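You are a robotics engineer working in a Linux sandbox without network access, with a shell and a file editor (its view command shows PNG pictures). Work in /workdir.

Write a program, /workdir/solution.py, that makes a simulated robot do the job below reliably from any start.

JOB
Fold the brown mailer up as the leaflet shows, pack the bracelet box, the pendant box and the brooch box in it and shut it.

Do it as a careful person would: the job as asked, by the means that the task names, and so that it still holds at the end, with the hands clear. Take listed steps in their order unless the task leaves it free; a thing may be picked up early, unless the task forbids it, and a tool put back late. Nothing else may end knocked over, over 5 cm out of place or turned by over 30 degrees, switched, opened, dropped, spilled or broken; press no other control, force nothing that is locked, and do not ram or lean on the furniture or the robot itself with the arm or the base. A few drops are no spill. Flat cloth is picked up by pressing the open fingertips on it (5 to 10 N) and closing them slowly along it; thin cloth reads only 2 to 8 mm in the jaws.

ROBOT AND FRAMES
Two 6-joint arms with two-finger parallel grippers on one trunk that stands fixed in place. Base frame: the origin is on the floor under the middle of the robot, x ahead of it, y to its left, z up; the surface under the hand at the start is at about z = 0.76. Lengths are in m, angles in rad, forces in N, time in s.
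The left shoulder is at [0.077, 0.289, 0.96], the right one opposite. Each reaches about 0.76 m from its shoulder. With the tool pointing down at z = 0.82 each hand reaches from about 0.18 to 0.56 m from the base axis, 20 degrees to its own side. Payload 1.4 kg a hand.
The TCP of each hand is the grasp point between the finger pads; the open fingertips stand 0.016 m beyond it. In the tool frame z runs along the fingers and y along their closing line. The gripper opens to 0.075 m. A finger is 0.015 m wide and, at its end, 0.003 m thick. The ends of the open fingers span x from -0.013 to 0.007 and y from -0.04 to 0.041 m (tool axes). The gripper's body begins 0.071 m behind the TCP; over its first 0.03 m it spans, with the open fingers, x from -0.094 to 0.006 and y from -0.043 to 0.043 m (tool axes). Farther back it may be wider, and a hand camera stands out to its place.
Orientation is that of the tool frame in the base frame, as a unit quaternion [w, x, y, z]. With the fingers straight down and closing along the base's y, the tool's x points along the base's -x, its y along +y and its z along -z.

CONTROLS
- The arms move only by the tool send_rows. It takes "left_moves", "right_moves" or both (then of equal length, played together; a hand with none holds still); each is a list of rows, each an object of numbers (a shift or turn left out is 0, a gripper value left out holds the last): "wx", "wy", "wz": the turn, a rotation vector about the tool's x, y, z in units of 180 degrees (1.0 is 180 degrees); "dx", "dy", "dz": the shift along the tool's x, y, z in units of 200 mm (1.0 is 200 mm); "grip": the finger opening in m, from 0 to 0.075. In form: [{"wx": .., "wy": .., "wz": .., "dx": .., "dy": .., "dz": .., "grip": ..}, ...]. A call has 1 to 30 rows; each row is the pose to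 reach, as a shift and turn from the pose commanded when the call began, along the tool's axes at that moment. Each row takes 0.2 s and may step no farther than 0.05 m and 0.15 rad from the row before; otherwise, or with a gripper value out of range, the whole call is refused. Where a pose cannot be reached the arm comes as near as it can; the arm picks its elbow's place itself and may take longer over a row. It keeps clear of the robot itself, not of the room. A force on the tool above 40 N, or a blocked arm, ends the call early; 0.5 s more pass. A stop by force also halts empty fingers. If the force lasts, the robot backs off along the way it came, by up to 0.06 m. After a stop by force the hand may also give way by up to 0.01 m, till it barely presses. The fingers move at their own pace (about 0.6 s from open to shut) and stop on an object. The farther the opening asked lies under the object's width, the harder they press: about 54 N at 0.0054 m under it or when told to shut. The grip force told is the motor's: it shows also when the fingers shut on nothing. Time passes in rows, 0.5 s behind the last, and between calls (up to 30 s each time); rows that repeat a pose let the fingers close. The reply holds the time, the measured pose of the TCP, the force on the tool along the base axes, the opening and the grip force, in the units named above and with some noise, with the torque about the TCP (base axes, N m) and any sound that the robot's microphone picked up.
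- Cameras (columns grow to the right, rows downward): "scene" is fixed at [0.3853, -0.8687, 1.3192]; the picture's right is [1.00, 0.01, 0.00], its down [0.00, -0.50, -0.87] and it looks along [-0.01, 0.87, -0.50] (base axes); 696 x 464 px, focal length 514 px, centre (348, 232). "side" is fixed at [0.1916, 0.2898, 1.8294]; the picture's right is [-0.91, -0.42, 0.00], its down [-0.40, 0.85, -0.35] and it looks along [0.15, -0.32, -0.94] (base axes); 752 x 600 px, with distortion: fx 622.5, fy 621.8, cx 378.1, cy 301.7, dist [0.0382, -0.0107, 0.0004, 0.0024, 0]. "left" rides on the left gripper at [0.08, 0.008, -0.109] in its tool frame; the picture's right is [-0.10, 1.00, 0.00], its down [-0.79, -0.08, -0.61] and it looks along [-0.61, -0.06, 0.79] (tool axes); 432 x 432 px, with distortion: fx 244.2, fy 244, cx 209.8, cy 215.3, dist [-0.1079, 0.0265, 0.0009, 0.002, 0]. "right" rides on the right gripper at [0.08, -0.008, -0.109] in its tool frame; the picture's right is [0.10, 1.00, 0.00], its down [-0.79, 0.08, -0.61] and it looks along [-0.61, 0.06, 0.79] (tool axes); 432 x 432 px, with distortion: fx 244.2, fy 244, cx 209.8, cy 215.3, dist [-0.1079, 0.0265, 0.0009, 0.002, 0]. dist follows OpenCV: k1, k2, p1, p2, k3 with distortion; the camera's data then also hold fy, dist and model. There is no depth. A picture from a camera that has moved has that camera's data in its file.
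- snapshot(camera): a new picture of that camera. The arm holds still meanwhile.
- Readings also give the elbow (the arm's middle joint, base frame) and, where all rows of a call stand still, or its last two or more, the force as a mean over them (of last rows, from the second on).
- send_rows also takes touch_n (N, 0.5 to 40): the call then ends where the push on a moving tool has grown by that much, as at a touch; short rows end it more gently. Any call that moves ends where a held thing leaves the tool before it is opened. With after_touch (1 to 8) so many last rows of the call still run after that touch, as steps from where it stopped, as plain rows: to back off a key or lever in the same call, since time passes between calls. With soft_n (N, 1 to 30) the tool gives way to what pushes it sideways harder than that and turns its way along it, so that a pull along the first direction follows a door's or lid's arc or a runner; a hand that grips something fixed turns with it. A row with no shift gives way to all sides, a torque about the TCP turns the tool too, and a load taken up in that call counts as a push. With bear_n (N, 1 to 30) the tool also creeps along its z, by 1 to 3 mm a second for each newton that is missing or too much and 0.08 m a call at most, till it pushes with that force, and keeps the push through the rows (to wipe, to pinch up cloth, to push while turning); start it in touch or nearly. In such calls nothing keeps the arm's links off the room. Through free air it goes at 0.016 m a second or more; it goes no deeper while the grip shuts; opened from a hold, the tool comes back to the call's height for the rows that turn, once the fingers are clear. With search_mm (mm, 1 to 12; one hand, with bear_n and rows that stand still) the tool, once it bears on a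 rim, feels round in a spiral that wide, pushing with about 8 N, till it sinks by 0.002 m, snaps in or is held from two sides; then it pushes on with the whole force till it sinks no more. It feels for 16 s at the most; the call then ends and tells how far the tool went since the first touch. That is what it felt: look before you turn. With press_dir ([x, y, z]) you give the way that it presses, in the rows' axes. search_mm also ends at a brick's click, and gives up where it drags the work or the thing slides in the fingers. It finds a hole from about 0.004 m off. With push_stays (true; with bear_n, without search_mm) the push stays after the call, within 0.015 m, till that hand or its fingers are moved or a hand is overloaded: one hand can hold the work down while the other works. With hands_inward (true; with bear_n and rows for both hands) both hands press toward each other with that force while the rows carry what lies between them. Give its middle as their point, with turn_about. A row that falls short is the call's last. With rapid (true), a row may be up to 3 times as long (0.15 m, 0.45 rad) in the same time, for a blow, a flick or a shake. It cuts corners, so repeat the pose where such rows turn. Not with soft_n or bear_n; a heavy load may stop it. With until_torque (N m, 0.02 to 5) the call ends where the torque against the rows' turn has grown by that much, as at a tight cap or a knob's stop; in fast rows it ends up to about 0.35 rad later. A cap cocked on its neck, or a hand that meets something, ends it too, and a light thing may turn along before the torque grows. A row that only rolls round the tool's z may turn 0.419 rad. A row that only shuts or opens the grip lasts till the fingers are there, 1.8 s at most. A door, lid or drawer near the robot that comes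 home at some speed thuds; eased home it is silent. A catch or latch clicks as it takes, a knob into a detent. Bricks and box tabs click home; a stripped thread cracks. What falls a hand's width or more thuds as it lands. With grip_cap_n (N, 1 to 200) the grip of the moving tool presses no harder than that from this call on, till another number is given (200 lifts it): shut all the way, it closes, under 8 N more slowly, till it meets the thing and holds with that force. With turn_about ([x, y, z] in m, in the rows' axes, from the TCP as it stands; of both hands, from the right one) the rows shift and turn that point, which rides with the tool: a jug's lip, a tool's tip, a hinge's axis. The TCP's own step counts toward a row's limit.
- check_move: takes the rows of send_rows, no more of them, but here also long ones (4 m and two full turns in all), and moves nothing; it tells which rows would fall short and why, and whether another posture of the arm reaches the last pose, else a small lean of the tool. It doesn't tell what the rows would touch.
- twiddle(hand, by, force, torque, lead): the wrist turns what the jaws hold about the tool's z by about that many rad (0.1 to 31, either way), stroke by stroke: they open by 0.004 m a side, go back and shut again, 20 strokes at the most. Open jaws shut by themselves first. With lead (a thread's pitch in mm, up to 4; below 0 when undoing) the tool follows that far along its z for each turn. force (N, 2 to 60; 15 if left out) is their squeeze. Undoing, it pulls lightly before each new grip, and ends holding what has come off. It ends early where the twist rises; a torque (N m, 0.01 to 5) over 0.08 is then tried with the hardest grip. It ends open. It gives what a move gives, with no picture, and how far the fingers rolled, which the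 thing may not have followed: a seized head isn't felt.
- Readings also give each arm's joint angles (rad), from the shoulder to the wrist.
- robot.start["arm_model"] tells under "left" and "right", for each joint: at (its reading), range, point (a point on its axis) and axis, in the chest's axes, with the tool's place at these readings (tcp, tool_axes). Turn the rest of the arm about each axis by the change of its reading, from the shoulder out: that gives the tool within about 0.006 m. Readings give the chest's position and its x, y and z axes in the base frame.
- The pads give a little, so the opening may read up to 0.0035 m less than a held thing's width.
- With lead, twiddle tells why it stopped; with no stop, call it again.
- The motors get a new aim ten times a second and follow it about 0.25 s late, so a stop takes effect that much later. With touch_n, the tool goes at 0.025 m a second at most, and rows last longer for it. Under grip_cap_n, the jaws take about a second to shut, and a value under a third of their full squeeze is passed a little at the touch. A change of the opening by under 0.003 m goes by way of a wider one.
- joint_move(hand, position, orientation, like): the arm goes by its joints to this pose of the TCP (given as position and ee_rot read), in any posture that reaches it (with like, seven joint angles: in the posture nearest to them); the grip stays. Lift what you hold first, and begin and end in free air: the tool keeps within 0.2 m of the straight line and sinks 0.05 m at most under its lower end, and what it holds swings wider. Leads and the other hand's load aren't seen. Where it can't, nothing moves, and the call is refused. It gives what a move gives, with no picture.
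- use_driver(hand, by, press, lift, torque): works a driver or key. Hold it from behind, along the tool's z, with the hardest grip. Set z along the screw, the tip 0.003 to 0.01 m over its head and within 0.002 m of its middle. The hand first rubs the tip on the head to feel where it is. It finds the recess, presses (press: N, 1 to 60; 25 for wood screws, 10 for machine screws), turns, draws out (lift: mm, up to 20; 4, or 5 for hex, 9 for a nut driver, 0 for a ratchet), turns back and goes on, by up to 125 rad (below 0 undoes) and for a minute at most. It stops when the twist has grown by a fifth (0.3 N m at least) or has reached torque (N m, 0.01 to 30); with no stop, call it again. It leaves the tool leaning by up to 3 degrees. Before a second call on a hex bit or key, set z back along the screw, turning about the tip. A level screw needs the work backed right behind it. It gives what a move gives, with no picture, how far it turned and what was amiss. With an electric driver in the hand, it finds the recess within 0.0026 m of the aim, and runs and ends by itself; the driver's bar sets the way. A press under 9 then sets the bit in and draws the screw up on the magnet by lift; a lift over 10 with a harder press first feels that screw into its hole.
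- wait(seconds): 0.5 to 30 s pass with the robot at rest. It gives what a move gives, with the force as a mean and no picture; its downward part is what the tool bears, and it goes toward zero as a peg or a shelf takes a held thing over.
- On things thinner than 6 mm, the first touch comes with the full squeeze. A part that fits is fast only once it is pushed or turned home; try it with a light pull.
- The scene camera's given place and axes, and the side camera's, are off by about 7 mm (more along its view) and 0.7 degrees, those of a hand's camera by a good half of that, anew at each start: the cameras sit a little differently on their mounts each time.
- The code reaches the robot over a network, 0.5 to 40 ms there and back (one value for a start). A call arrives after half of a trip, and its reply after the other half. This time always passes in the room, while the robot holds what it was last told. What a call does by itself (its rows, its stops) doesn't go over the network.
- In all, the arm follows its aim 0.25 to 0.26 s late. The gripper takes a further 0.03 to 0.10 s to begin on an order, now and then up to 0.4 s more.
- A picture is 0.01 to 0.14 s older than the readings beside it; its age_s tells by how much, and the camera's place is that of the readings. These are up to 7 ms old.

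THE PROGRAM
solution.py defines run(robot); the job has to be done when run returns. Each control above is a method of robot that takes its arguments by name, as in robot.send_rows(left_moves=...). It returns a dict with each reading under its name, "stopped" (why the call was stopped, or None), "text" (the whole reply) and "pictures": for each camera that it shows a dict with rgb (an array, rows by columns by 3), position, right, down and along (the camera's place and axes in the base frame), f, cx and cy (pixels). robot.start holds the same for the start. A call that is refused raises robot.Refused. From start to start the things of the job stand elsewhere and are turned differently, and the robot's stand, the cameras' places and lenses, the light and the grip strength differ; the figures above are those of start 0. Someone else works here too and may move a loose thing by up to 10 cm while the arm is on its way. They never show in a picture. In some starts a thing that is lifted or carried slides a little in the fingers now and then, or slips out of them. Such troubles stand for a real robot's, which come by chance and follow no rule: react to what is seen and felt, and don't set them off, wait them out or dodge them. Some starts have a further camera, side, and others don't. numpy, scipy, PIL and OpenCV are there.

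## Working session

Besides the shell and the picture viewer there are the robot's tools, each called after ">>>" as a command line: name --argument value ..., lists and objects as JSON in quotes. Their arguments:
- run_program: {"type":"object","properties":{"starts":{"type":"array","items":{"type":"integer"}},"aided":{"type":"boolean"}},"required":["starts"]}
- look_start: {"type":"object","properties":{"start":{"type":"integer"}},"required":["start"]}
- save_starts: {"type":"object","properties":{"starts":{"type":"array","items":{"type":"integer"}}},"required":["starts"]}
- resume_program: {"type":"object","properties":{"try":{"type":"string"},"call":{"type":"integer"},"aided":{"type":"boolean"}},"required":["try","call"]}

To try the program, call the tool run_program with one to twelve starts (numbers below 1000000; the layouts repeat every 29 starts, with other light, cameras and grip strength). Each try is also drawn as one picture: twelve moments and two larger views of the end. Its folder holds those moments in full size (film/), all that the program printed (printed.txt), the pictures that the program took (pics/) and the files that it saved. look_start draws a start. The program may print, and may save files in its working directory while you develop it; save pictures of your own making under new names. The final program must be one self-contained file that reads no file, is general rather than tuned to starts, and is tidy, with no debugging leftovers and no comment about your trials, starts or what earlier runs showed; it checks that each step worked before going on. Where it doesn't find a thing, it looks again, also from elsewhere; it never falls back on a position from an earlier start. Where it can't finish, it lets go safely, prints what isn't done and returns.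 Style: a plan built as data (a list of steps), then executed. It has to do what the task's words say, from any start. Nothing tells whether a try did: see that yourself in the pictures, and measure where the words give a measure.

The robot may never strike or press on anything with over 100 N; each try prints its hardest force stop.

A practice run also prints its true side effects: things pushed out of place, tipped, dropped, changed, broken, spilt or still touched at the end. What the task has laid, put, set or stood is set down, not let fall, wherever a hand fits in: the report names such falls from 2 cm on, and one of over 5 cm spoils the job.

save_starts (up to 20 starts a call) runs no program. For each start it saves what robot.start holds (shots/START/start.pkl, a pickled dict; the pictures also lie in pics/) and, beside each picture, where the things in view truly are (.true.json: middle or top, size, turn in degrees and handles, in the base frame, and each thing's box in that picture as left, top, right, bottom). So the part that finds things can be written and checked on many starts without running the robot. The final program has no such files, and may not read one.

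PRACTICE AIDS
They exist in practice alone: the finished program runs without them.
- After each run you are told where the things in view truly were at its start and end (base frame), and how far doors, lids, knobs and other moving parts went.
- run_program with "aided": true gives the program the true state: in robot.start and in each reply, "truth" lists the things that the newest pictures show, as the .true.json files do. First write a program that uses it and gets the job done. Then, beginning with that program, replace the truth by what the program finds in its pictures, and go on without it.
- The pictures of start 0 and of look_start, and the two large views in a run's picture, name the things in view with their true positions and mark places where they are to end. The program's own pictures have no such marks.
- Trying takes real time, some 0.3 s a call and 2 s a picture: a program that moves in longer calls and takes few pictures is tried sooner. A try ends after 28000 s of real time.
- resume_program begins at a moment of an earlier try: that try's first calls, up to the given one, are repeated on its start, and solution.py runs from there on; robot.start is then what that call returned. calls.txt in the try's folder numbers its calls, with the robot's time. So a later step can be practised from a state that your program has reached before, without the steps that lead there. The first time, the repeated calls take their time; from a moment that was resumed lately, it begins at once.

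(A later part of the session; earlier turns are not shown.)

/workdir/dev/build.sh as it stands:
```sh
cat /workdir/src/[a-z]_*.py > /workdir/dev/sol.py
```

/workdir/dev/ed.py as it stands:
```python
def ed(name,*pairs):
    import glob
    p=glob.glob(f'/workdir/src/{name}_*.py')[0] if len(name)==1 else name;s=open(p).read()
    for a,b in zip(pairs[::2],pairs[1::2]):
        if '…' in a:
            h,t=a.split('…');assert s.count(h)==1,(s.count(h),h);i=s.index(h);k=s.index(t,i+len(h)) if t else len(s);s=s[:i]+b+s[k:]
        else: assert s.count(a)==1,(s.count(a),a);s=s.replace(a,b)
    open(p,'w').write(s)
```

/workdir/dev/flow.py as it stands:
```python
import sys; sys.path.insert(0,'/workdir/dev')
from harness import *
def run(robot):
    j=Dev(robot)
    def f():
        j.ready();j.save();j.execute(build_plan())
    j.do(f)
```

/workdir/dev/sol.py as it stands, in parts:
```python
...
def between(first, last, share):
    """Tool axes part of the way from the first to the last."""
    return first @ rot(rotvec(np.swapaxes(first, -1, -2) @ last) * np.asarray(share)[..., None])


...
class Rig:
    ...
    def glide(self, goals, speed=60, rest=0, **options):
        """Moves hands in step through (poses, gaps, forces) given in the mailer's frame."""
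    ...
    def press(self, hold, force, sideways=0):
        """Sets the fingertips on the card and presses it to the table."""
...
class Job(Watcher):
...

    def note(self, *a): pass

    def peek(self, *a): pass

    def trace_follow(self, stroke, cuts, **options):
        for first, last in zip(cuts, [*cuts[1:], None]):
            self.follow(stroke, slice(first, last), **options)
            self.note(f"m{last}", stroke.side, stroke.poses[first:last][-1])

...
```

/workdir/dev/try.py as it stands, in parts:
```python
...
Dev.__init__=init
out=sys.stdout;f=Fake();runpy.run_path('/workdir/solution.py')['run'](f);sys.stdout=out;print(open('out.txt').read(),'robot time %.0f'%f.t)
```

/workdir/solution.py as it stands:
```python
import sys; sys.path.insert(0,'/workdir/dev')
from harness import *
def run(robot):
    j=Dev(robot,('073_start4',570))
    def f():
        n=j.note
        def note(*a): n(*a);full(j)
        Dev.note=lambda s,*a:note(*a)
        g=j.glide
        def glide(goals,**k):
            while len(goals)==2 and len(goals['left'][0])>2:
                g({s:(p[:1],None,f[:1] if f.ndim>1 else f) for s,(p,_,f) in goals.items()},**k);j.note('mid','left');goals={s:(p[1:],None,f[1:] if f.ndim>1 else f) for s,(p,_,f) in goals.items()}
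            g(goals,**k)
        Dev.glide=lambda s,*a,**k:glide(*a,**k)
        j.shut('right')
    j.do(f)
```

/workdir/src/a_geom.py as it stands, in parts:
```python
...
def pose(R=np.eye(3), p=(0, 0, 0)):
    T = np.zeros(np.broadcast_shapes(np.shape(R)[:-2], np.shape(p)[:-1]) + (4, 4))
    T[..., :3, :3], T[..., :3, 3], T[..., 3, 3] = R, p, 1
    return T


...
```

```bash
cd /workdir/dev; cat > e_tmp.py <<'E'
from ed import ed
ed('g','        back = pose(p=np.outer((13, 16…        self.note("held", press.side','''        self.glide({tuck.side: (tuck.poses[7:], None, tuck.forces[7:]), press.side: (press.poses[2:6], None, press.forces[2:6])},
                   speed=20, rest=2)
''')
ed('e','110, 111, 109, 103]','116, 116, 112, 103]',
'(52, 28, 0, 7), (54, 28, 0, 12), (60, 28, 0, 12), (64, 28, 0, 10), (67, 28, 0, 5)','(52, 28, 0, 6), (54, 28, 0, 6), (60, 28, 0, 6), (64, 28, 0, 6), (67, 28, 0, 5)')
E
python3 e_tmp.py; cat ../src/a_geom.py ../src/b_card.py; grep -n "note\|peek" ../src/c_vision.py
```

```text
"""Folds the brown mailer, packs the three jewellery boxes in it and shuts it.

Lengths are in mm, forces in N, joint angles in rad and all other angles in degrees.
The mailer's frame has its origin under the middle of its floor, X towards the lid and Y to the left.
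"""
from collections import Counter
from contextlib import suppress
from dataclasses import dataclass, field, replace
from itertools import chain, compress, islice
from typing import Callable

import cv2
import numpy as np
from scipy.optimize import least_squares
from scipy.spatial import KDTree
from scipy.spatial.transform import Rotation

TABLE = 760.0
BOX_SIZES = {"bracelet box": (150, 42, 19), "pendant box": (80, 54, 19), "brooch box": (54, 54, 19)}
SIGN = {"left": 1, "right": -1}
OTHER = {"left": "right", "right": "left"}
EX, EY, EZ = np.eye(3)


class Failed(Exception):
    """A step could not be done."""


# ---------------------------------------------------------------- geometry

def rot(vector):
    vector = np.array(vector, float)
    return Rotation.from_rotvec(vector.reshape(-1, 3)).as_matrix().reshape(vector.shape + (3,))


def turn(axis, degrees):
    return rot(np.radians(degrees)[..., None] * axis)


def rotvec(R):
    return Rotation.from_matrix(R.reshape(-1, 3, 3)).as_rotvec().reshape(R.shape[:-1])


def spin(R, vector):
    return np.einsum("...ab,...b->...a", R[..., :3, :3], vector)


def pose(R=np.eye(3), p=(0, 0, 0)):
    T = np.zeros(np.broadcast_shapes(np.shape(R)[:-2], np.shape(p)[:-1]) + (4, 4))
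    T[..., :3, :3], T[..., :3, 3], T[..., 3, 3] = R, p, 1
    return T


def inv(T):
    R = np.swapaxes(T[..., :3, :3], -1, -2)
    return pose(R, -spin(R, T[..., :3, 3]))


def put(T, points):
    return spin(T, points) + T[..., :3, 3]


def about(axis, point, degrees):
    R = turn(axis, degrees)
    return pose(R, point - spin(R, point))


def between(first, last, share):
    """Tool axes part of the way from the first to the last."""
    return first @ rot(rotvec(np.swapaxes(first, -1, -2) @ last) * np.asarray(share)[..., None])


def nudge(six):
    return pose(rot(six[..., :3]), six[..., 3:6])


def placed(x, y, heading):
    return pose(turn(EZ, heading), np.stack(np.broadcast_arrays(x, y, TABLE), -1))


def norm(vectors):
    return np.linalg.norm(vectors, axis=-1)


def unit(vectors):
    return vectors / np.maximum(norm(vectors), 1e-9)[..., None]


def box_distance(points, low, high):
    beyond = np.maximum(np.subtract(low, points), np.subtract(points, high))
    return norm(np.maximum(beyond, 0)) + np.minimum(beyond.max(-1), 0)


def distance_to_box(points, name, where):
    half = np.divide(BOX_SIZES[name], 2)
    return box_distance(put(inv(where), points), -half, half)


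# ---------------------------------------------------------------- the arms

JOINT_POINTS = np.array([[0, 0, 0], [20, 0, 0], [20, 0, 264], [265, 0, 324], [339, 0, 324], [339, 0, 324.0]])
JOINT_AXES = np.array([EZ, EY, EY, EY, EZ, EX])
JOINT_LOW = np.array([-2.58, -1.535, -1.0, -1.535, -1.535, -2.059])
JOINT_HIGH = np.array([2.58, 2.059, 1.483, 1.535, 1.535, 2.059])
JOINT_STIFFNESS = np.array([250, 330, 330, 14, 15, 12.0])  # N m / rad
TCP_AT_ZERO = pose([[0, 0, 1], [0, 1, 0], [-1, 0, 0]], (505.3, 0, 280))
LINK_MASSES = [(1, 1.47, (20, 0, 130)), (2, 0.98, (140, 0, 318)), (3, 0.47, (320, 0, 378)),
               (4, 0.40, (375, 0, 328)), (5, 0.70, (420, 0, 324))]
DOWN = np.diag([-1.0, 1, -1])
TIP = np.array([3, 0, 16.0])
PAD = np.array([2, 0, -4.0])
WIDE = 75.0

# How a real arm differs from its readings: joint offsets, camera mount, arm mount, sag under load.
TRIM_MEAN = np.r_[0, .012, 0, 0, 0, 0, [0] * 6, 0, -.024, 0, 0, 0, -3, 0, .0008, .0005, .008, .015, 0]
TRIM_SPREAD = np.r_[.01, .012, .01, .05, .03, .05, [.005] * 3, [4] * 3, .004, .01, 0, 15, 5, 4,
                    0, .0003, .0003, .004, .002, 0]

# Balls (x, y, z, radius) that cover one shut finger, the rest of the hand and the arm's links.
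FINGER_BALLS = np.array([(3, 1, 13, 3), (2, 1.5, 1, 3.5), (-14, 1.5, 0, 3.5), (2, 3, -14, 4.5), (-28, 2, -15, 4),
                         (0, 5, -30, 7), (-44, 4, -31, 5), (-2, 9, -45, 9), (-30, 6, -42, 8), (-64, 8, -47, 6),
                         (-4, 13, -62, 11), (-44, 12, -62, 10), (-83, 12, -60, 8), (-4, 13, -80, 11)])
HAND_BALLS = np.array([(x, y, -84, 13) for x in (-7, -44, -81) for y in (-30, 0, 30)]
                      + [(x, y, -77, 6) for x in (-88, -62, -26, 0) for y in (-37, 37)]
                      + [(-44, 0, z, 34) for z in (-122, -165)]
                      + [(86, 0, -120, 18), (52, 0, -126, 9), (18, 0, -126, 10)], float)
LINK_BALLS = [(3, (339, 0, 390), 38), (3, (300, 0, 355), 38), (3, (265, 0, 324), 40),
              (2, (205, 0, 324), 30), (2, (150, 0, 324), 30), (2, (95, 0, 324), 32), (2, (25, 0, 280), 50)]
BALL_RADII = np.r_[np.repeat(FINGER_BALLS[:, 3], 2), HAND_BALLS[:, 3], [b[2] for b in LINK_BALLS]]
FINGER_ENDS, FINGERS = 10, 2 * len(FINGER_BALLS)


class Arm:
    """One arm: its kinematics, its calibration and what it was last told."""

    def __init__(self, side):
        self.side = side
        self.base = np.array([60, 300 * SIGN[side], 960.0])
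        self.trim = TRIM_MEAN.copy()
        self.camera = self.aim = self.pose = self.force = None
        self.gap = WIDE

    def links(self, q):
        steps = about(JOINT_AXES, JOINT_POINTS, np.degrees(q))
        frames = [pose(p=self.base)]
        for j in range(6):
            frames.append(frames[-1] @ steps[..., j, :, :])
        return np.stack(frames[1:], -3)

    def fk(self, q):
        return self.links(q)[..., 5, :, :] @ TCP_AT_ZERO

    def ik(self, T):
        """Joint angles for a TCP pose; beyond the arm's length the elbow comes out past its limit."""
        x, y, z = (T[..., :3, i] for i in range(3))
        wrist = T[..., :3, 3] - 166.3 * z - 44 * x - self.base
        swing = np.arctan2(wrist[..., 1], wrist[..., 0])
        c, s = np.cos(swing), np.sin(swing)
        bend = np.arcsin(np.clip(c * z[..., 1] - s * z[..., 0], -1, 1))
        pitch = np.arctan2(-c * z[..., 0] - s * z[..., 1], -z[..., 2]) + np.pi / 2
        out = np.hypot(wrist[..., 0], wrist[..., 1]) - 20 - 74 * np.cos(pitch)
        up = wrist[..., 2] + 74 * np.sin(pitch)
        a, b, d = 264, np.hypot(245, 60), np.hypot(out, up)
        shoulder = np.arctan2(out, up) - np.arccos(np.clip((a * a + d * d - b * b) / (2 * a * d), -1, 1))
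        elbow = np.arctan2(245, -60) - np.arccos(np.clip((a * a + b * b - d * d) / (2 * a * b), -1, 1))
        elbow = elbow - 0.1 * np.clip(d - (a + b - 2), 0, 5)
        before = rot(swing[..., None] * EZ) @ rot(pitch[..., None] * EY) @ rot(bend[..., None] * EZ)
        across = spin(np.swapaxes(before, -1, -2), y)
        roll = np.arctan2(across[..., 2], across[..., 1])
        return np.stack([swing, shoulder, elbow, pitch - shoulder - elbow, bend, roll], -1)

    @staticmethod
    def torques(frames, point, force):
        lever = point[..., None, :] - put(frames, JOINT_POINTS)
        return (np.cross(spin(frames, JOINT_AXES), lever) * np.asarray(force)[..., None, :]).sum(-1) / 1000

    def weight(self, frames):
        return sum(self.torques(frames, put(frames[..., k, :, :], centre), -9.81 * mass * EZ) * (np.arange(6) <= k)
                   for k, mass, centre in LINK_MASSES)

    def mount(self, trim):
        return pose(p=self.base) @ nudge(trim[12:18]) @ pose(p=-self.base)

    def true(self, q, trim=None):
        """Where the unloaded TCP really is at these motor angles."""
        trim = self.trim if trim is None else trim
        return self.mount(trim) @ self.fk(q + trim[:6] + trim[18:] * self.weight(self.links(q)))

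    def eye(self, q, trim=None):
        trim = self.trim if trim is None else trim
        return self.true(q, trim) @ self.camera @ nudge(trim[6:12])

    def motor(self, T, force=(0, 0, 0)):
        """Motor angles that bring the real TCP to T while the fingertips push with that force."""
        q = self.ik(inv(self.mount(self.trim)) @ T)
        frames = self.links(q)
        load = self.torques(frames, put(T, TIP), force)
        return q - self.trim[:6] - self.trim[18:] * (self.weight(frames) - load) + load / JOINT_STIFFNESS

    def balls(self, T, gap):
        both = np.tile([1, -1], len(FINGER_BALLS))
        local = np.zeros(np.shape(gap) + (FINGERS + len(HAND_BALLS), 3))
        local[...] = np.r_[np.repeat(FINGER_BALLS[:, :3], 2, 0), HAND_BALLS[:, :3]]
        local[..., :FINGERS, 1] = (local[..., :FINGERS, 1] + np.asarray(gap)[..., None] / 2) * both
        frames = self.links(self.ik(T))[..., [b[0] for b in LINK_BALLS], :, :]
        return np.concatenate([put(T[..., None, :, :], local), put(frames, [b[1] for b in LINK_BALLS])], -2)


def joint_room(q):
    return np.minimum(q - JOINT_LOW, JOINT_HIGH - q).min(-1)


# ---------------------------------------------------------------- the mailer

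CARD = 2.8


@dataclass
class Panel:
    """A flat piece of the blank; `out` points away from its crease, which lies `crease` from the origin."""
    parent: str
    out: np.ndarray
    crease: float
    outline: np.ndarray

    def __post_init__(self):
        corners = np.array(self.outline, float)
        if cv2.contourArea(corners.astype("f"), oriented=True) < 0:
            corners = corners[::-1]
        self.outline = np.c_[corners, np.full(len(corners), CARD / 2)]
        self.normals = unit(np.cross(np.roll(self.outline, -1, 0) - self.outline, EZ))
        self.offsets = (self.normals * self.outline).sum(1)
        self.axis = np.cross(self.out, EZ)
        self.pivot = self.out * self.crease + EZ * CARD / 2
        self.length = (self.outline @ self.out).max() - self.crease

    def fold(self, degrees):
        return about(self.axis, self.pivot, degrees)

    def point(self, radius, along):
        """A point of the flat blank, `radius` from the crease and at the coordinate `along` beside it."""
        return self.pivot + self.out * np.asarray(radius, float)[..., None] + np.abs(self.axis) * along

    def outside(self, points):
        return (points @ self.normals.T - self.offsets).max(-1)


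def cut_panels():
    def both_sides(half):
        return half + [(x, -y) for x, y in half[::-1]]

    def both_ends(half):
        return half + [(-x, y) for x, y in half[::-1]]

    panels = {
        "floor": Panel(None, EX, 0, both_sides([(-66.5, 108.3), (66.5, 108.3)])),
        "front wall": Panel("floor", -EX, 66.5, both_sides([(-137.3, 105), (-66.5, 105)])),
        "back wall": Panel("floor", EX, 66.5, both_sides([(66.5, 105), (137.2, 105)])),
        "lid": Panel("back wall", EX, 137.2, both_sides([(137.2, 96.5), (267, 96.5)])),
        "tuck flap": Panel("lid", EX, 267, both_sides([(267, 92), (311, 92), (321, 89), (328, 82), (331, 72)])),
    }
    ear = np.array([(69, 105), (135.8, 105), (133.5, 141), (120, 166.5), (70, 166.5)])
    wing = [(140, 96.5), (146, 116), (158, 133), (175, 147), (196, 158.5), (239, 158.5), (260, 96.5)]
    for side, s in SIGN.items():
        for name, parent, crease, outline in (
                ("front ear", "front wall", 105, ear * (-1, 1)),
                ("back ear", "back wall", 105, ear),
                ("outer wall", "floor", 108.3, both_ends([(67.7, 108.3), (67.7, 179.3)])),
                ("wall top", f"{side} outer wall", 179.3, both_ends([(64, 179.3), (64, 186.1)])),
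                ("inner wall", f"{side} wall top", 186.1, both_ends([(64, 186.1), (60.7, 254.5)])),
                ("lid wing", "lid", 96.5, wing)):
            panels[f"{side} {name}"] = Panel(parent, EY * s, crease, np.multiply(outline, (1, s)))
    return panels


PANELS = cut_panels()


def side_swings(side, outer, over, top=None):
    """Angles of a side flap whose inner wall is bent `over` from its outer wall, at two creases."""
    top = over / 2 if top is None else top
    return {f"{side} outer wall": outer, f"{side} wall top": top, f"{side} inner wall": over - top}


def panel_frames(angles):
    """For each panel, the pose that takes points of the flat blank to the folded mailer."""
    frames = {None: np.eye(4)}
    for name, panel in PANELS.items():
        frames[name] = frames[panel.parent] @ panel.fold(angles.get(name, 0.0))
    return frames


def card_distance(points, angles, skip=()):
    """Distance from points (..., moments, balls, 3) to the card; an angle may differ from moment to moment."""
    nearest = np.inf
    frames = panel_frames(angles)
    for name, panel in PANELS.items():
        if name not in skip:
            back = inv(frames[name])
            local = points @ np.swapaxes(back[..., :3, :3], -1, -2) + back[..., None, :3, 3]
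            nearest = np.minimum(nearest, np.hypot(np.maximum(panel.outside(local), 0), local[..., 2] - CARD / 2))
    return nearest - CARD / 2
```

```bash
cd /workdir; cat src/c_vision.py
```

```text
# ---------------------------------------------------------------- seeing

def choices(*ranges):
    return np.stack(np.meshgrid(*ranges, indexing="ij")).reshape(len(ranges), -1).astype(float)


def stated_pose(picture):
    u, _, v = np.linalg.svd(np.transpose([picture["right"], picture["down"], picture["along"]]))
    return pose(u @ v, np.multiply(picture["position"], 1000))


class View:
    """A picture and the pose of the camera that took it."""

    def __init__(self, camera, picture, place, robot_balls, cast):
        self.camera, self.pose, self.rgb, self.cast = camera, place, np.asarray(picture["rgb"], np.uint8), cast
        self.focal = np.array([picture["f"], picture.get("fy", picture["f"])])
        self.centre = np.array([picture["cx"], picture["cy"]])
        self.lens = np.array(picture.get("dist", np.zeros(5)), float)
        self.size = np.array(self.rgb.shape[1::-1])
        self.open = np.ones(self.rgb.shape[:2], np.uint8)
        for ball in robot_balls:
            ahead = put(inv(place), ball[:3])
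            if ahead[2] > ball[3] + 20 and norm(ahead[:2]) - ball[3] < 1.3 * ahead[2]:
                rim = ball[:3] + ball[3] * unit(choices(*[(-1, -.3, .3, 1)] * 3).T)
                cv2.fillConvexPoly(self.open, cv2.convexHull(self.project(rim)[0].astype(np.int32)), 0)
        if camera in SIGN:
            self.open[int(self.centre[1] + .36 * self.focal[1]):] = 0

    def project(self, points, place=None):
        """The pixels of points in the base frame, and whether they lie in the picture."""
        back = inv(self.pose if place is None else place)
        ahead = points @ np.swapaxes(back[..., :3, :3], -1, -2) + back[..., None, :3, 3]
        flat = np.clip(ahead[..., :2] / np.maximum(ahead[..., 2:], 1), -1.5, 1.5)
        k1, k2, p1, p2, k3 = self.lens
        r = (flat ** 2).sum(-1, keepdims=True)
        bent = flat * (1 + r * (k1 + r * (k2 + r * k3)) + 2 * flat @ [[p2], [p1]]) + r * (p2, p1)
        pixels = bent * self.focal + self.centre
        return pixels, (ahead[..., 2] > 30) & (r[..., 0] < 2.1) & ((pixels > 3) & (pixels < self.size - 4)).all(-1)

    def colours(self, blur=.7):
        return cv2.GaussianBlur(np.float32(self.rgb) / np.float32(self.cast), (0, 0), blur)

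    def table_cast(self):
        """The colour that the grey table has in this picture, scaled to a mean of 1."""
        pixels, inside = self.project(choices(range(200, 660, 10), range(-350, 450, 10), [TABLE]).T)
        colours = sample(self.colours(1.5), pixels[inside & (sample(self.open, pixels) > 0)]) + 1
        if len(colours) < 50:
            return self.cast
        colours = colours[colours.min(1) >= .6 * np.percentile(colours.min(1), 90)]
        warmth = colours[:, 0] / colours[:, 2]
        grey = np.median(colours[warmth < 1.12 * np.percentile(warmth, 15)], 0) * self.cast
        return grey / grey.mean()

    def hues(self, blur=.7):
        red, green, blue = np.moveaxis(np.log(self.colours(blur) + 8), -1, 0)
        return red - green, green - blue, green

    def brownness(self, blur=.7):
        """About 0.6 on card and about 0 on the table."""
        red, yellow, _ = self.hues(blur)
        return np.clip(np.minimum(red / .33, yellow / .45), 0, .65)

    def likeness(self, name):
        """1 where the picture has the colour of that box and 0 where it has not."""
        red, yellow, _ = self.hues(1)
        if name == "bracelet box":
            return np.clip((red - 2 * np.maximum(yellow, 0) - .15) / .3, 0, 1)
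        if name == "pendant box":
            return np.clip((-yellow - np.maximum(red, 0) - .04) / .12, 0, 1)
        cream = np.float32(np.interp(self.brownness(1), (.04, .19, .42, .55), (0, 1, 1, 0)))
        return cv2.morphologyEx(cream, cv2.MORPH_OPEN, np.ones((5, 5)))


def sample(image, pixels):
    flat = np.float32(pixels).reshape(-1, 2)
    rows = np.resize(flat, (len(flat) // 1024 + 1, 1024, 2))
    values = cv2.remap(image, rows, None, cv2.INTER_LINEAR, borderMode=cv2.BORDER_REPLICATE)
    return values.reshape(-1, *image.shape[2:])[:len(flat)].reshape(pixels.shape[:-1] + image.shape[2:])


def edge_marks(step=5):
    """Points along all cut edges and creases: their panel, place, outward direction and whether they are cut."""
    marks = []
    for number, (name, panel) in enumerate(PANELS.items()):
        children = [child for child in PANELS.values() if child.parent == name]
        for first, last, normal in zip(panel.outline, np.roll(panel.outline, -1, 0), panel.normals):
            count = int(norm(last - first) / step)
            for point in first + np.outer((np.arange(count) + .5) / max(count, 1), last - first):
                far = normal @ panel.out > .99
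                notch = far and name == "front wall" and abs(point[1]) < 12
                tab = far and "inner" in name and 20 < abs(point[0]) < 50
                if not (notch or tab or any(child.outside(point + .5 * normal) < 0 for child in children)):
                    marks.append((number, point, normal, normal @ panel.out > -.99))
    return map(np.array, zip(*marks))


MARK_PANEL, MARK_POINT, MARK_NORMAL, MARK_CUT = edge_marks()


def family(*names):
    """These panels and all that hang on them."""
    names = set(names)
    for name, panel in PANELS.items():
        if panel.parent in names:
            names.add(name)
    return names


def stacked_frames(place, angles):
    frames = panel_frames(angles)
    return np.stack(np.broadcast_arrays(*[placed(*place) @ frames[name] for name in PANELS]), -3)


def card_depth(frames, eye, points):
    """How far in front of each point (-inf: nowhere) the ray from the eye first meets card."""
    nearest = np.full(points.shape[:-1], np.inf)
    for number, panel in enumerate(PANELS.values()):
        back = inv(frames[..., number, :, :])
        origin = put(back, eye)[..., None, :]
        rays = (points - eye) @ np.swapaxes(back[..., :3, :3], -1, -2)
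        share = (CARD / 2 - origin[..., 2]) / (rays[..., 2] + 1e-9)
        hit = (share > 0) & (panel.outside(origin + rays * share[..., None]) < .3)
        nearest = np.where(hit, np.minimum(nearest, share), nearest)
    return (1 - nearest) * norm(points - eye)


def across(view, points, along, inward):
    """Pixels of edge points, unit steps across the edge away from the inward side, and whether they are in sight."""
    pixels, inside = view.project(points)
    steps = unit((view.project(points + along)[0] - pixels)[..., ::-1] * (-1, 1))
    steps *= np.where(((view.project(points + inward)[0] - pixels) * steps).sum(-1, keepdims=True) > 0, -1, 1)
    return pixels, steps, inside & (sample(view.open, pixels) > 0)


def marks_in_view(view, frames, marks):
    own = frames[..., MARK_PANEL[marks], :, :]
    points, normals = put(own, MARK_POINT[marks]), spin(own, MARK_NORMAL[marks])
    pixels, steps, seen = across(view, points, np.cross(normals, own[..., :3, 2]), -normals)
    return points, normals, pixels, steps, seen & (card_depth(frames, view.pose[:3, 3], points) < 4)


def find_edges(view, frames, angles, reach, images):
    """Looks across each visible edge for where it really is: (panels, points on them, pixels, steps, weights)."""
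    brown, tan = images
    bent = np.array([angles.get(name, 0) > 30 for name in PANELS])
    marks = np.flatnonzero(MARK_CUT | bent[MARK_PANEL])
    points, normals, pixels, steps, seen = marks_in_view(view, frames, marks)
    marks, points, normals, pixels, steps = (each[seen] for each in (marks, points, normals, pixels, steps))
    own, eye = frames[MARK_PANEL[marks]], view.pose[:3, 3]
    beside = unit(np.cross(points - eye, np.cross(normals, own[:, :3, 2])))
    beside *= np.sign((beside * normals).sum(-1, keepdims=True))
    outline = np.isinf(card_depth(frames, eye, points + 5 * beside))
    face = np.sign(((eye - points) * own[:, :3, 2]).sum(-1, keepdims=True)) * EZ
    local = MARK_POINT[marks] + CARD / 2 * outline[:, None] * np.where(MARK_CUT[marks, None], face, spin(inv(own), beside))
    offsets = np.arange(-reach - 2, reach + 2.1, .5)
    lines = pixels[:, None] + steps[:, None] * offsets[:, None]
    hue, shade, offsets = sample(brown, lines), sample(tan, lines), offsets[4:-4]
    fall = shade[:, 3:-5] - shade[:, 5:-3]
    step = 2 * np.abs(fall) / (shade[:, 4:-4] + 10) * (np.minimum(hue[:, :-8], hue[:, 8:]) > .25)
    strength = np.where(outline[:, None], hue[:, 1:-7] - hue[:, 7:-1], step) * sample(view.open, lines)[:, 4:-4]
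    best = (np.minimum(strength, .4) + .05 * strength - .15 * np.abs(offsets) / reach).argmax(1)
    near = np.abs(offsets - offsets[best, None]) < 2.1
    energy = np.where(outline[:, None], np.maximum(fall, 0), fall) ** 2 * near + 1e-9 * near
    found = pixels + steps * (energy @ offsets / energy.sum(1))[:, None]
    weights = (strength[np.arange(len(best)), best] > .18) * np.where(outline, 1, .5 * (reach < 9))
    return MARK_PANEL[marks], local, found, steps, weights, outline


@dataclass
class Fit:
    place: np.ndarray
    angles: dict
    amiss: set  # panels whose edges are not where the fit has them
    agreement: float
    support: int
    sharpness: np.ndarray


def fit_card(views, place, angles, spreads, place_spread, camera_spread, reaches):
    """Fits the mailer's place, the angles named in `spreads` and the views' own poses to the edges seen."""
    names = list(spreads)
    scale = np.r_[place_spread, list(spreads.values()), np.tile(np.repeat(camera_spread, 3), len(views))]
    starts, first = [view.pose for view in views], 3 + len(names)
    images = [(view.brownness(), np.maximum(view.colours() @ np.float32([1, 0, -1]), 0)) for view in views]

    def state(x):
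        x = x * scale
        bent = {**angles, **{name: angles[name] + x[..., 3 + i] for i, name in enumerate(names)}}
        shifts = np.split(x[..., first:], len(views), -1)
        return (place + x[..., :3]).T, bent, [start @ nudge(shift) for start, shift in zip(starts, shifts)]

    x = np.zeros(len(scale))
    for reach in reaches:
        where, bent, poses = state(x)
        for view, camera in zip(views, poses):
            view.pose = camera
        edges = [find_edges(view, stacked_frames(where, bent), bent, reach, pair) for view, pair in zip(views, images)]
        trust, outline = (np.concatenate([edge[k] for edge in edges]) for k in (4, 5))
        for _ in range(3):
            where, bent, poses = state(x + 1e-4 * np.eye(len(x) + 1, len(x), -1))
            frames = stacked_frames(where, bent)
            misses = np.concatenate([((view.project(put(frames[:, panels], points), camera)[0] - found) * steps).sum(-1)
                                     for view, camera, (panels, points, found, steps, *_) in zip(views, poses, edges)], 1)
            weights = trust ** 2 / (1 + (misses[0] / max(reach / 5, .8)) ** 2) / max(reach / 2, 2.5) ** 2
            slopes = (misses[1:] - misses[0]) / 1e-4
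            sharpness = slopes * weights @ slopes.T
            x = x - np.linalg.solve(sharpness + np.eye(len(x)), slopes @ (weights * misses[0]) + x)
    where, bent, poses = state(x)
    for view, camera in zip(views, poses):
        view.pose = camera
    good = (np.abs(misses[0]) < 1.5) & (trust > 0) & outline
    owners = np.concatenate([edge[0] for edge in edges])
    met, due = (np.bincount(owners, marks, len(PANELS)) for marks in (good, outline))
    return Fit(where, {name: float(angle) for name, angle in bent.items()}, set(compress(PANELS, met < .6 * due - 4)),
               good.sum() / max(outline.sum(), 1), good.sum(), (sharpness / np.outer(scale, scale))[-6:, -6:])


def search_place(views, place, angles, reach, swing):
    """The places around this one at which the mailer's outline parts card best from everything else."""
    frames = stacked_frames(place, angles)
    probes = []
    for view in views:
        eye = view.pose[:3, 3]
        own = frames[MARK_PANEL[::5]]
        points, normals = put(own, MARK_POINT[::5]), spin(own, MARK_NORMAL[::5])
        outline = np.isinf(card_depth(frames, eye, points + 12 * normals))
        pairs = put(inv(placed(*place)), (points + np.multiply.outer((-12, 12), normals))[:, outline])
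        probes.append((view, view.brownness(1.5), pairs.reshape(-1, 3)))

    def scores(places):
        total = 0
        for view, brown, points in probes:
            pixels, inside = view.project(put(placed(*places.T)[:, None], points))
            inner, outer = np.split(np.where(inside & (sample(view.open, pixels) > 0), sample(brown, pixels), np.nan), 2, 1)
            total = total + np.nansum(np.clip(inner - outer, -.1, .35) - .1, 1)
        return total

    shifts = np.arange(-reach, reach + 1, 18)
    places = place + choices(shifts, shifts, np.arange(-swing, swing + 1, 6)).T
    rated = np.concatenate([scores(part) for part in np.array_split(places, len(places) // 500 + 1)])
    best = []
    for candidate in places[np.argsort(-rated)[:12]]:
        for size in (1, .4):
            near = candidate + size * choices(*[range(-2, 3)] * 3).T * (6, 6, 2)
            candidate = near[scores(near).argmax()]
        best.append(candidate)
    return best[scores(np.array(best)).argmax()]


def search_angles(views, place, angles, trials):
    """Of the trial angles (equally many for each crease named), those at which the edges show best."""
    moved = np.isin(list(PANELS), list(family(*trials)))
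    hinged = np.array([panel.parent in family(*trials) for panel in PANELS.values()])
    bent = np.array([np.max(trials.get(name, angles.get(name, 0))) > 30 for name in PANELS])
    marks = np.flatnonzero(moved[MARK_PANEL] & (MARK_CUT | (hinged & bent)[MARK_PANEL]))
    marks = marks[::1 + len(marks) // 90]
    frames = stacked_frames(place, {**angles, **trials})
    total = 0
    for view in views:
        _, _, pixels, steps, seen = marks_in_view(view, frames, marks)
        brown, light = view.brownness(), np.log(view.colours()[..., 0] + 15)
        dx, dy = cv2.Sobel(light, -1, 1, 0) / 8, cv2.Sobel(light, -1, 0, 1) / 8
        grain = sample(cv2.GaussianBlur(np.dstack([dx * dx - dy * dy, 2 * dx * dy]), (0, 0), 1.3), pixels)
        doubled = np.stack([steps[..., 0] ** 2 - steps[..., 1] ** 2, 2 * steps.prod(-1)], -1)
        edge = np.clip(np.sqrt(norm(grain)) / .04, 0, 1) * np.maximum((unit(grain) * doubled).sum(-1), 0) ** 6
        inner, outer = sample(brown, pixels - 4 * steps), sample(brown, pixels + 4 * steps)
        bare = np.clip((.3 - sample(cv2.dilate(brown, np.ones((7, 7))), pixels)) / .15, 0, 1)
        total = total + ((edge + .5 * np.clip((inner - outer) / .35, -1, 1) - bare - .35) * seen).sum(-1)
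    return {name: float(values[total.argmax()]) for name, values in trials.items()}


def crease_trials(creases):
    """Sets of angles to try, for single creases or for those that have to be found together."""
    ranges = {"wall": (0, 120), "lid": (-70, 110), "flap": (-20, 130), "wing": (-6, 135), "ear": (-70, 130)}
    for name in PANELS:
        if name not in creases or "top" in name or "inner" in name:
            continue
        if name == "back wall":
            yield dict(zip((name, "lid"), choices(range(0, 121, 4), range(-48, 25, 4))))
        elif "outer" in name:
            outer, over = np.c_[choices(range(0, 79, 3), range(0, 151, 6)), choices(range(84, 94, 3), [180])]
            yield side_swings(name.split()[0], outer, over, np.interp(over, (0, 60, 180), (0, 60, 90)))
        else:
            yield {name: np.arange(*ranges[name.split()[-1]], 2.0)}


def read_mailer(views, place, guesses, creases, settled):
    """The mailer's place and angles; the search widens for as long as the pictures disagree with the result."""
    starts = [view.pose for view in views]

    def fit(place, angles, spreads, reaches):
        for view, start in zip(views, starts):
            view.pose = start
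        return fit_card(views, place, angles, spreads, (10, 10, 3), (.008, 2.5), reaches)

    def refined(place, angles, creases):
        place = fit(place, angles, {}, (14, 9, 5)).place
        for trials in crease_trials(creases):
            angles = {**angles, **search_angles(views, place, angles, trials)}
        loose = [name for name in angles if name not in settled and (name in creases or abs(angles[name]) > 6)]
        return fit(place, angles, dict.fromkeys(loose, 5), (7, 5, 3, 3))

    def merit(result):
        return result.support * (2 - 1 / max(result.agreement, .01))

    best = refined(place, guesses[0], creases)
    for reach, swing in ((126, 36), (288, 90)):
        for angles in guesses:
            if best.agreement < .75:
                fit(place, angles, {}, (1,))
                best = max(best, refined(search_place(views, place, angles, reach, swing), angles, creases), key=merit)
    if best.amiss:
        suspects = {name for name in best.angles if family(name) & best.amiss} - settled
        other = refined(best.place, best.angles, suspects | set(creases))
        best = other if merit(other) > merit(best) + 20 else best
    fit(best.place, best.angles, {}, (9, 5, 3))
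    return best


def box_points(name):
    """Points all over a box's underside, in its own frame."""
    return choices(np.linspace(-.5, .5, 7), (-.5, 0, .5), (-.5,)).T * BOX_SIZES[name]


def lying(name, x, y, yaw):
    return pose(p=BOX_SIZES[name][2] / 2 * EZ) @ placed(x, y, yaw)


def symmetries(name):
    length, width, _ = BOX_SIZES[name]
    return pose(turn(EZ, np.arange(0, 360, 90 if length == width else 180)))


def box_corners(name, where):
    return put(where[..., None, :, :], choices(*[(-.5, .5)] * 3).T * BOX_SIZES[name])


class BoxJudge:
    """Rates poses of a box by how well its outline fits one picture."""

    def __init__(self, view, name):
        self.view, self.name, self.size = view, name, np.array(BOX_SIZES[name], float)
        self.image = np.dstack([view.likeness(name), view.hues(1)[2], view.open])
        self.normals = np.repeat([EX, EY, -EX, -EY], 7, 0)
        along = np.cross(EZ, self.normals) * np.tile(np.linspace(-.85, .85, 7), 4)[:, None]
        self.rim = (self.normals + along + EZ) * self.size / 2

    def coloured(self, points):
        pixels, inside = self.view.project(points)
        return inside & (sample(cv2.blur(self.image[..., 0] * self.view.open, (7, 7)), pixels) > .25)

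    def behind_wall(self, points, tray):
        points, eye = put(inv(tray), points), put(inv(tray), self.view.pose[:3, 3])
        at_rim = points + (eye - points) * np.maximum(73 - points[..., 2:], 0) / (eye[2] - points[..., 2:])
        return np.not_equal(*((np.abs(each[..., :2]) < (65, 100)).all(-1) for each in (points, at_rim)))

    def scores(self, boxes, widths, tray=None):
        if len(boxes) > 2000:
            return np.concatenate([self.scores(half, widths, tray) for half in np.array_split(boxes, 2)])
        top, out = put(boxes[:, None], self.rim), spin(boxes[:, None], self.normals)
        facing_eye = ((self.view.pose[:3, 3] - top) * out).sum(-1, keepdims=True) > 0
        foot, steps = top - self.size[2] * boxes[:, None, :3, 2] * facing_eye, np.multiply.outer(widths, out)
        pixels, inside = self.view.project(np.stack([foot - steps, top - 2 * steps, foot + steps]))
        colour, light, seen = np.moveaxis(sample(self.image, pixels), -1, 0)
        contrast = (light[1] - light[2]) * (1 if self.name == "brooch box" else -1)
        match = (.8 * colour[0] + .2 * colour[1] - colour[2]) * np.interp(contrast, (-.05, .12), (.3, 1))
        if tray is not None:
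            match = np.where(self.behind_wall(foot + steps, tray), .6 - colour[2], match)
        return (match * inside.all(0) * seen.min(0)).mean((0, 2))


def find_box(view, name, spots, tray=None):
    """The pose, near one of the spots, at which a box lying flat fits the picture best, and how well (up to 1)."""
    judge, floor = BoxJudge(view, name), pose(p=CARD * (tray is not None) * EZ)
    spots = spots[judge.coloured(np.c_[spots, np.full(len(spots), TABLE + judge.size[2])])]
    if not len(spots):
        return None, 0
    number, yaw = choices(range(len(spots)), range(0, 360 // len(symmetries(name)), 10))
    places = np.c_[spots[number.astype(int)], yaw]
    best = places[judge.scores(floor @ lying(name, *places.T), [7], tray).argmax()]
    for step in (2.5, 1.5, 1, .5, .3):
        near = best + step * choices(*[range(-2, 3)] * 3).T
        best = near[judge.scores(floor @ lying(name, *near.T), [1.5, 3, 6], tray).argmax()]
    where = floor @ lying(name, *best)
    return where, judge.scores(where[None], [6])[0]


def find_box_at_tray(views, name, place, angles, random):
    """The same from several pictures, for a box that lies in the tray or leans on it."""
    judges, frames = [BoxJudge(view, name) for view in views], stacked_frames(place, angles)
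    spots = put(placed(*place), choices(range(-63, 64, 9), range(-171, 110, 9), range(12, 90, 10)).T)
    coloured = np.array([judge.coloured(spots + 5 * EZ) for judge in judges])
    hidden = np.array([card_depth(frames, view.pose[:3, 3], spots + 5 * EZ) > 0 for view in views])
    spots = spots[(coloured | hidden).all(0) & (coloured & ~hidden).any(0)]
    if not len(spots):
        return None, 0

    def scores(boxes, widths):
        afloat = np.abs(box_corners(name, boxes)[..., 2].min(-1) - TABLE - CARD)
        tilt = norm(boxes[:, :2, 2])
        return (np.mean([judge.scores(boxes, widths, placed(*place)) for judge in judges], 0)
                - np.minimum(.006 * afloat, .08) - np.minimum(.3 * tilt, .04))

    yaw, pitch = choices(range(0, 180, 15), (0, -20, 20, -40, 40, -65, 65))
    boxes = pose(turn(EZ, yaw) @ turn(EY, pitch), random.permutation(spots)[:300, None]).reshape(-1, 4, 4)
    boxes = boxes[box_corners(name, boxes)[..., 2].min(-1) > TABLE - 12]
    for size in np.geomspace(1, .12, 9):
        best = boxes[np.argsort(-scores(boxes, [2 + 6 * size]))[:int(2 + 10 * size)]]
        shakes = nudge(random.normal(size=(80, 1, 6)) * size * (.15, .15, .1, 5, 5, 5))
        boxes = np.r_[best, (best @ shakes).reshape(-1, 4, 4)]
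    level = [find_box(view, name, np.unique(spots[:, :2], axis=0), placed(*place)) for view in views]
    boxes = np.array([boxes[0]] + [where for where, score in level if score])
    best = (scores(boxes, [3, 6]) - .04 * (np.arange(len(boxes)) == 0)).argmax()
    return boxes[best], max(judge.scores(boxes, [5])[best] for judge in judges)


def find_table_edges(views, place):
    """The table's edges in front of and to the left of the flat blank: rows (a, b, c) with ax + by > c on the table."""
    grid = choices(range(80, 760, 4), range(-400, 760, 4), [TABLE]).T
    total, count = 0, 2
    for view in views:
        pixels, inside = view.project(grid)
        light = np.log(sample(view.colours(1).min(2), pixels) + 30)
        light = np.where(inside & (sample(view.open, pixels) > 0), light, np.nan).reshape(170, -1)
        slopes = np.clip(np.stack(np.gradient(light), -1).reshape(-1, 2), -.2, .2)
        total, count = total + np.nan_to_num(slopes), count + np.isfinite(slopes)
    slopes, blank = total / count, put(placed(*place), MARK_POINT)[:, :2]

    def best_line(bearing):
        normal = spin(turn(EZ, bearing), EX)[:2]
        offsets = (blank @ normal).min() + np.arange(-260, 70, 2)
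        rise = np.convolve(np.histogram(grid[:, :2] @ normal, offsets, weights=slopes @ normal)[0], np.hanning(9), "same")
        return rise.max(), bearing, (*normal, offsets[rise.argmax()] + 1)

    front = max(best_line(bearing) for bearing in range(-60, 61))
    left = max(best_line(front[1] - 90 + skew) for skew in range(-4, 5))
    return np.array([line if rise > 3 else (1, 0, 0) for rise, _, line in (front, left)])


def find_fingertip(view, pixel):
    """The apex of the dark finger that should end near this pixel."""
    corner = np.round(pixel).astype(int) - (24, 26)
    patch = view.rgb[corner[1]:corner[1] + 56, corner[0]:corner[0] + 48].mean(2)
    patch = cv2.resize(patch, None, fx=4, fy=4, interpolation=cv2.INTER_CUBIC)
    dark = np.uint8(patch < np.percentile(patch, (2, 60)).mean())
    dark = cv2.morphologyEx(dark, cv2.MORPH_OPEN, cv2.getStructuringElement(cv2.MORPH_ELLIPSE, (11, 11)))
    count, labels, stats, _ = cv2.connectedComponentsWithStats(dark)
    if count < 2:
        return pixel
    rows, columns = np.nonzero(labels == 1 + stats[1:, cv2.CC_STAT_AREA].argmax())
    return corner + np.array([columns[rows < rows.min() + 10].mean() + .5, rows.min()]) / 4 - .5


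APEXES = np.array([[5.7, -38.9, 14], [5.7, 38.9, 14]])


def calibrate(arms, views, place, reaches):
    """Fits the arms' trims to hand pictures of the flat blank; gives the blank's place and each picture's miss."""
    flat, sets = dict.fromkeys(PANELS, 0.0), []
    for arm in arms:
        own = [view for view in views if view.camera == arm.side]
        for view in own:
            view.pose = arm.eye(view.joints)
        fits = [fit_card([view], place, flat, {}, [1e-3] * 3, (.05, 12), reaches) for view in own]
        good = [(view, fit) for view, fit in zip(own, fits) if fit.agreement > .55 and fit.support > 50]
        if len(good) < 7:
            raise Failed(f"the {arm.side} camera does not see the blank well")
        expected = own[0].project(APEXES, arm.camera)[0]
        sets.append((arm, own[0], np.array([view.joints for view, _ in good]),
                     inv(np.array([view.pose for view, _ in good])) @ placed(*place),
                     np.array([np.linalg.cholesky(fit.sharpness * 6 / fit.support + 1e-9 * np.eye(6)) for _, fit in good]),
                     np.median([[find_fingertip(view, pixel) for pixel in expected] for view in own], 0)))

    def misses(x):
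        for (arm, view, joints, seen_from, weights, tips), trim in zip(sets, x[3:].reshape(len(sets), -1)):
            trim = TRIM_MEAN + TRIM_SPREAD * trim
            off = seen_from @ inv(placed(*place + x[:3])) @ arm.eye(joints, trim)
            yield (np.einsum("na,nab->nb", np.c_[rotvec(off[:, :3, :3]), off[:, :3, 3]], weights),
                   view.project(APEXES, arm.camera @ nudge(trim[6:12]))[0] - tips)

    x = least_squares(lambda x: np.concatenate([part.ravel() for pair in misses(x) for part in pair] + [.3 * x[3:]]),
                      np.zeros(3 + len(sets) * len(TRIM_MEAN)), loss="soft_l1", max_nfev=25, x_scale="jac").x
    for (arm, *_), trim in zip(sets, x[3:].reshape(len(sets), -1)):
        arm.trim = TRIM_MEAN + TRIM_SPREAD * trim
    return place + x[:3], np.concatenate([norm(poses) for poses, _ in misses(x)])
```

```bash
cd /workdir/dev; cat > e_tmp.py <<'E'
from ed import ed
ed('a','def between(first…def nudge','')
ed('g','    def peek(self, *a): pass\n\n','',
'    def trace_follow(self, stroke, cuts, **options):\n','    def follow_in_stages(self, stroke, cuts, **options):\n        """Halts before each of these moments, so that the fingers and the arm catch up."""\n',
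'self.trace_follow(roll, (1, 5','self.follow_in_stages(roll, (1, 5','self.trace_follow(roll, (1, 8','self.follow_in_stages(roll, (1, 8')
E
python3 e_tmp.py
cat > final.py <<'E'
import glob,re,ast
parts=[open(p).read().strip('\n') for p in sorted(glob.glob('/workdir/src/[a-z]_*.py'))]
s='\n\n\n'.join(parts)+'\n'
s=s.replace('    def note(self, *a): pass\n\n','')
s=''.join(l for l in s.splitlines(True) if not re.search(r'self\.note\(|self\.cramp =|self\.fit = ',l))
t=ast.parse(s);open('/workdir/solution.py','w').write(s)
names=[n.name for n in ast.walk(t) if isinstance(n,(ast.FunctionDef,ast.ClassDef))]+[x.id for n in t.body if isinstance(n,ast.Assign) for g in n.targets for x in ast.walk(g) if isinstance(x,ast.Name)]+[a.asname or a.name for n in t.body if isinstance(n,(ast.Import,ast.ImportFrom)) for a in n.names]
print('unused:',[n for n in names if len(re.findall(r'\b'+n+r'\b',s))<2 and not n.startswith('__')],'lines',s.count('\n'),'long',[i+1 for i,l in enumerate(s.split('\n')) if len(l)>130])
E
python3 final.py; sh build.sh; cp flow.py /tmp/flow.py; cat try.py; grep -c . ../solution.py
```

```text
unused: ['run'] lines 2177 long [1258, 1284, 1481, 1741, 2010]
import sys,os,runpy;sys.path.insert(0,'/workdir/dev')
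from harness import *
import harness
N=int(sys.argv[1]);os.makedirs(f'/tmp/fake_start{N}',exist_ok=True);os.chdir(f'/tmp/fake_start{N}')
import common;D,TT=common.load(N);PP=np.load('/workdir/dev/poses.npy')[N%29]*[1000,1000,57.296]
class Refused(Exception): pass
class Fake:
    Refused=Refused
    def __init__(s): s.T={h:pose(DOWN,(300,150*SIGN[h],980)) for h in SIGN};s.g={h:.075 for h in SIGN};s.t=0;s.start=D
    def rep(s):
        r={'stopped':None,'clock':s.t,'text':''}
        for h,T in s.T.items():
            x,y,z,w=Rotation.from_matrix(T[:3,:3]).as_quat();r.update({h+'_position':T[:3,3]/1000,h+'_ee_rot':[w,x,y,z],h+'_force':[0,0,0],h+'_opening':max(s.g[h],.002)})
        return r
    def send_rows(s,**k):
        for h in SIGN:
            if h+'_moves' in k:
                m=k[h+'_moves'][-1];n=len(k[h+'_moves']);s.T[h]=s.T[h]@pose(rot(np.pi*np.array([m['wx'],m['wy'],m['wz']])),200*np.array([m['dx'],m['dy'],m['dz']]));s.g[h]=m['grip']
        s.t+=.5+.2*n;return s.rep()
    def wait(s,seconds): s.t+=seconds;return s.rep()
    def snapshot(s,camera): s.t+=1;return {'pictures':D['pictures']}
def fd(s,side,target,*a): s.move(side,target);return 0
Dev.feel_down=fd;Dev.hand=lambda s,side:inv(s.frame)@s.arms[side].pose;Dev.read_force=lambda s,side:spin(inv(s.frame),s.arms[side].force)
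def ready(s):
    s.number=N;s.table_edges=np.array({15:[[.756,.655,324],[.655,-.756,-400]],7:[[1,0,243],[0,-1,-355]],23:[[1,0,243],[0,-1,-350]],14:[[1,0,283],[0,-1,-398]],16:[[1,0,280],[0,-1,-500]]}.get(N,[[1,0,min(PP[0]-125,283)],[0,-1,-PP[1]-295]]),float);s.place=PP;s.gauge=np.eye(4);s.trueboxes(TT);s.bare=(TABLE_GRID[:,0]>260)&(TABLE_GRID[:,1]>-340)&(TABLE_GRID[:,0]<690)
    if len(sys.argv)>2:
        for h in SIGN: s.park(h)
        for h in SIGN:
            for g in s.survey_poses(h,15): s.travel(h,g,WIDE)
            s.park(h)
Dev.ready=ready;Dev.spot=lambda *a:True;Dev.holds_box=lambda *a:True;Dev.hear=lambda s,r:s.__dict__.update(reply=r,clicks=2)
Dev.note=lambda s,t,*a,**k:t[:2]=='##' and print(t)
i0=Dev.__init__
def init(s,robot,*a,**k):
    i0(s,robot,*a,**k)
    for h in SIGN: robot.T[h]=s.arms[h].aim
Dev.__init__=init
out=sys.stdout;f=Fake();runpy.run_path('/workdir/solution.py')['run'](f);sys.stdout=out;print(open('out.txt').read(),'robot time %.0f'%f.t)
1822
```

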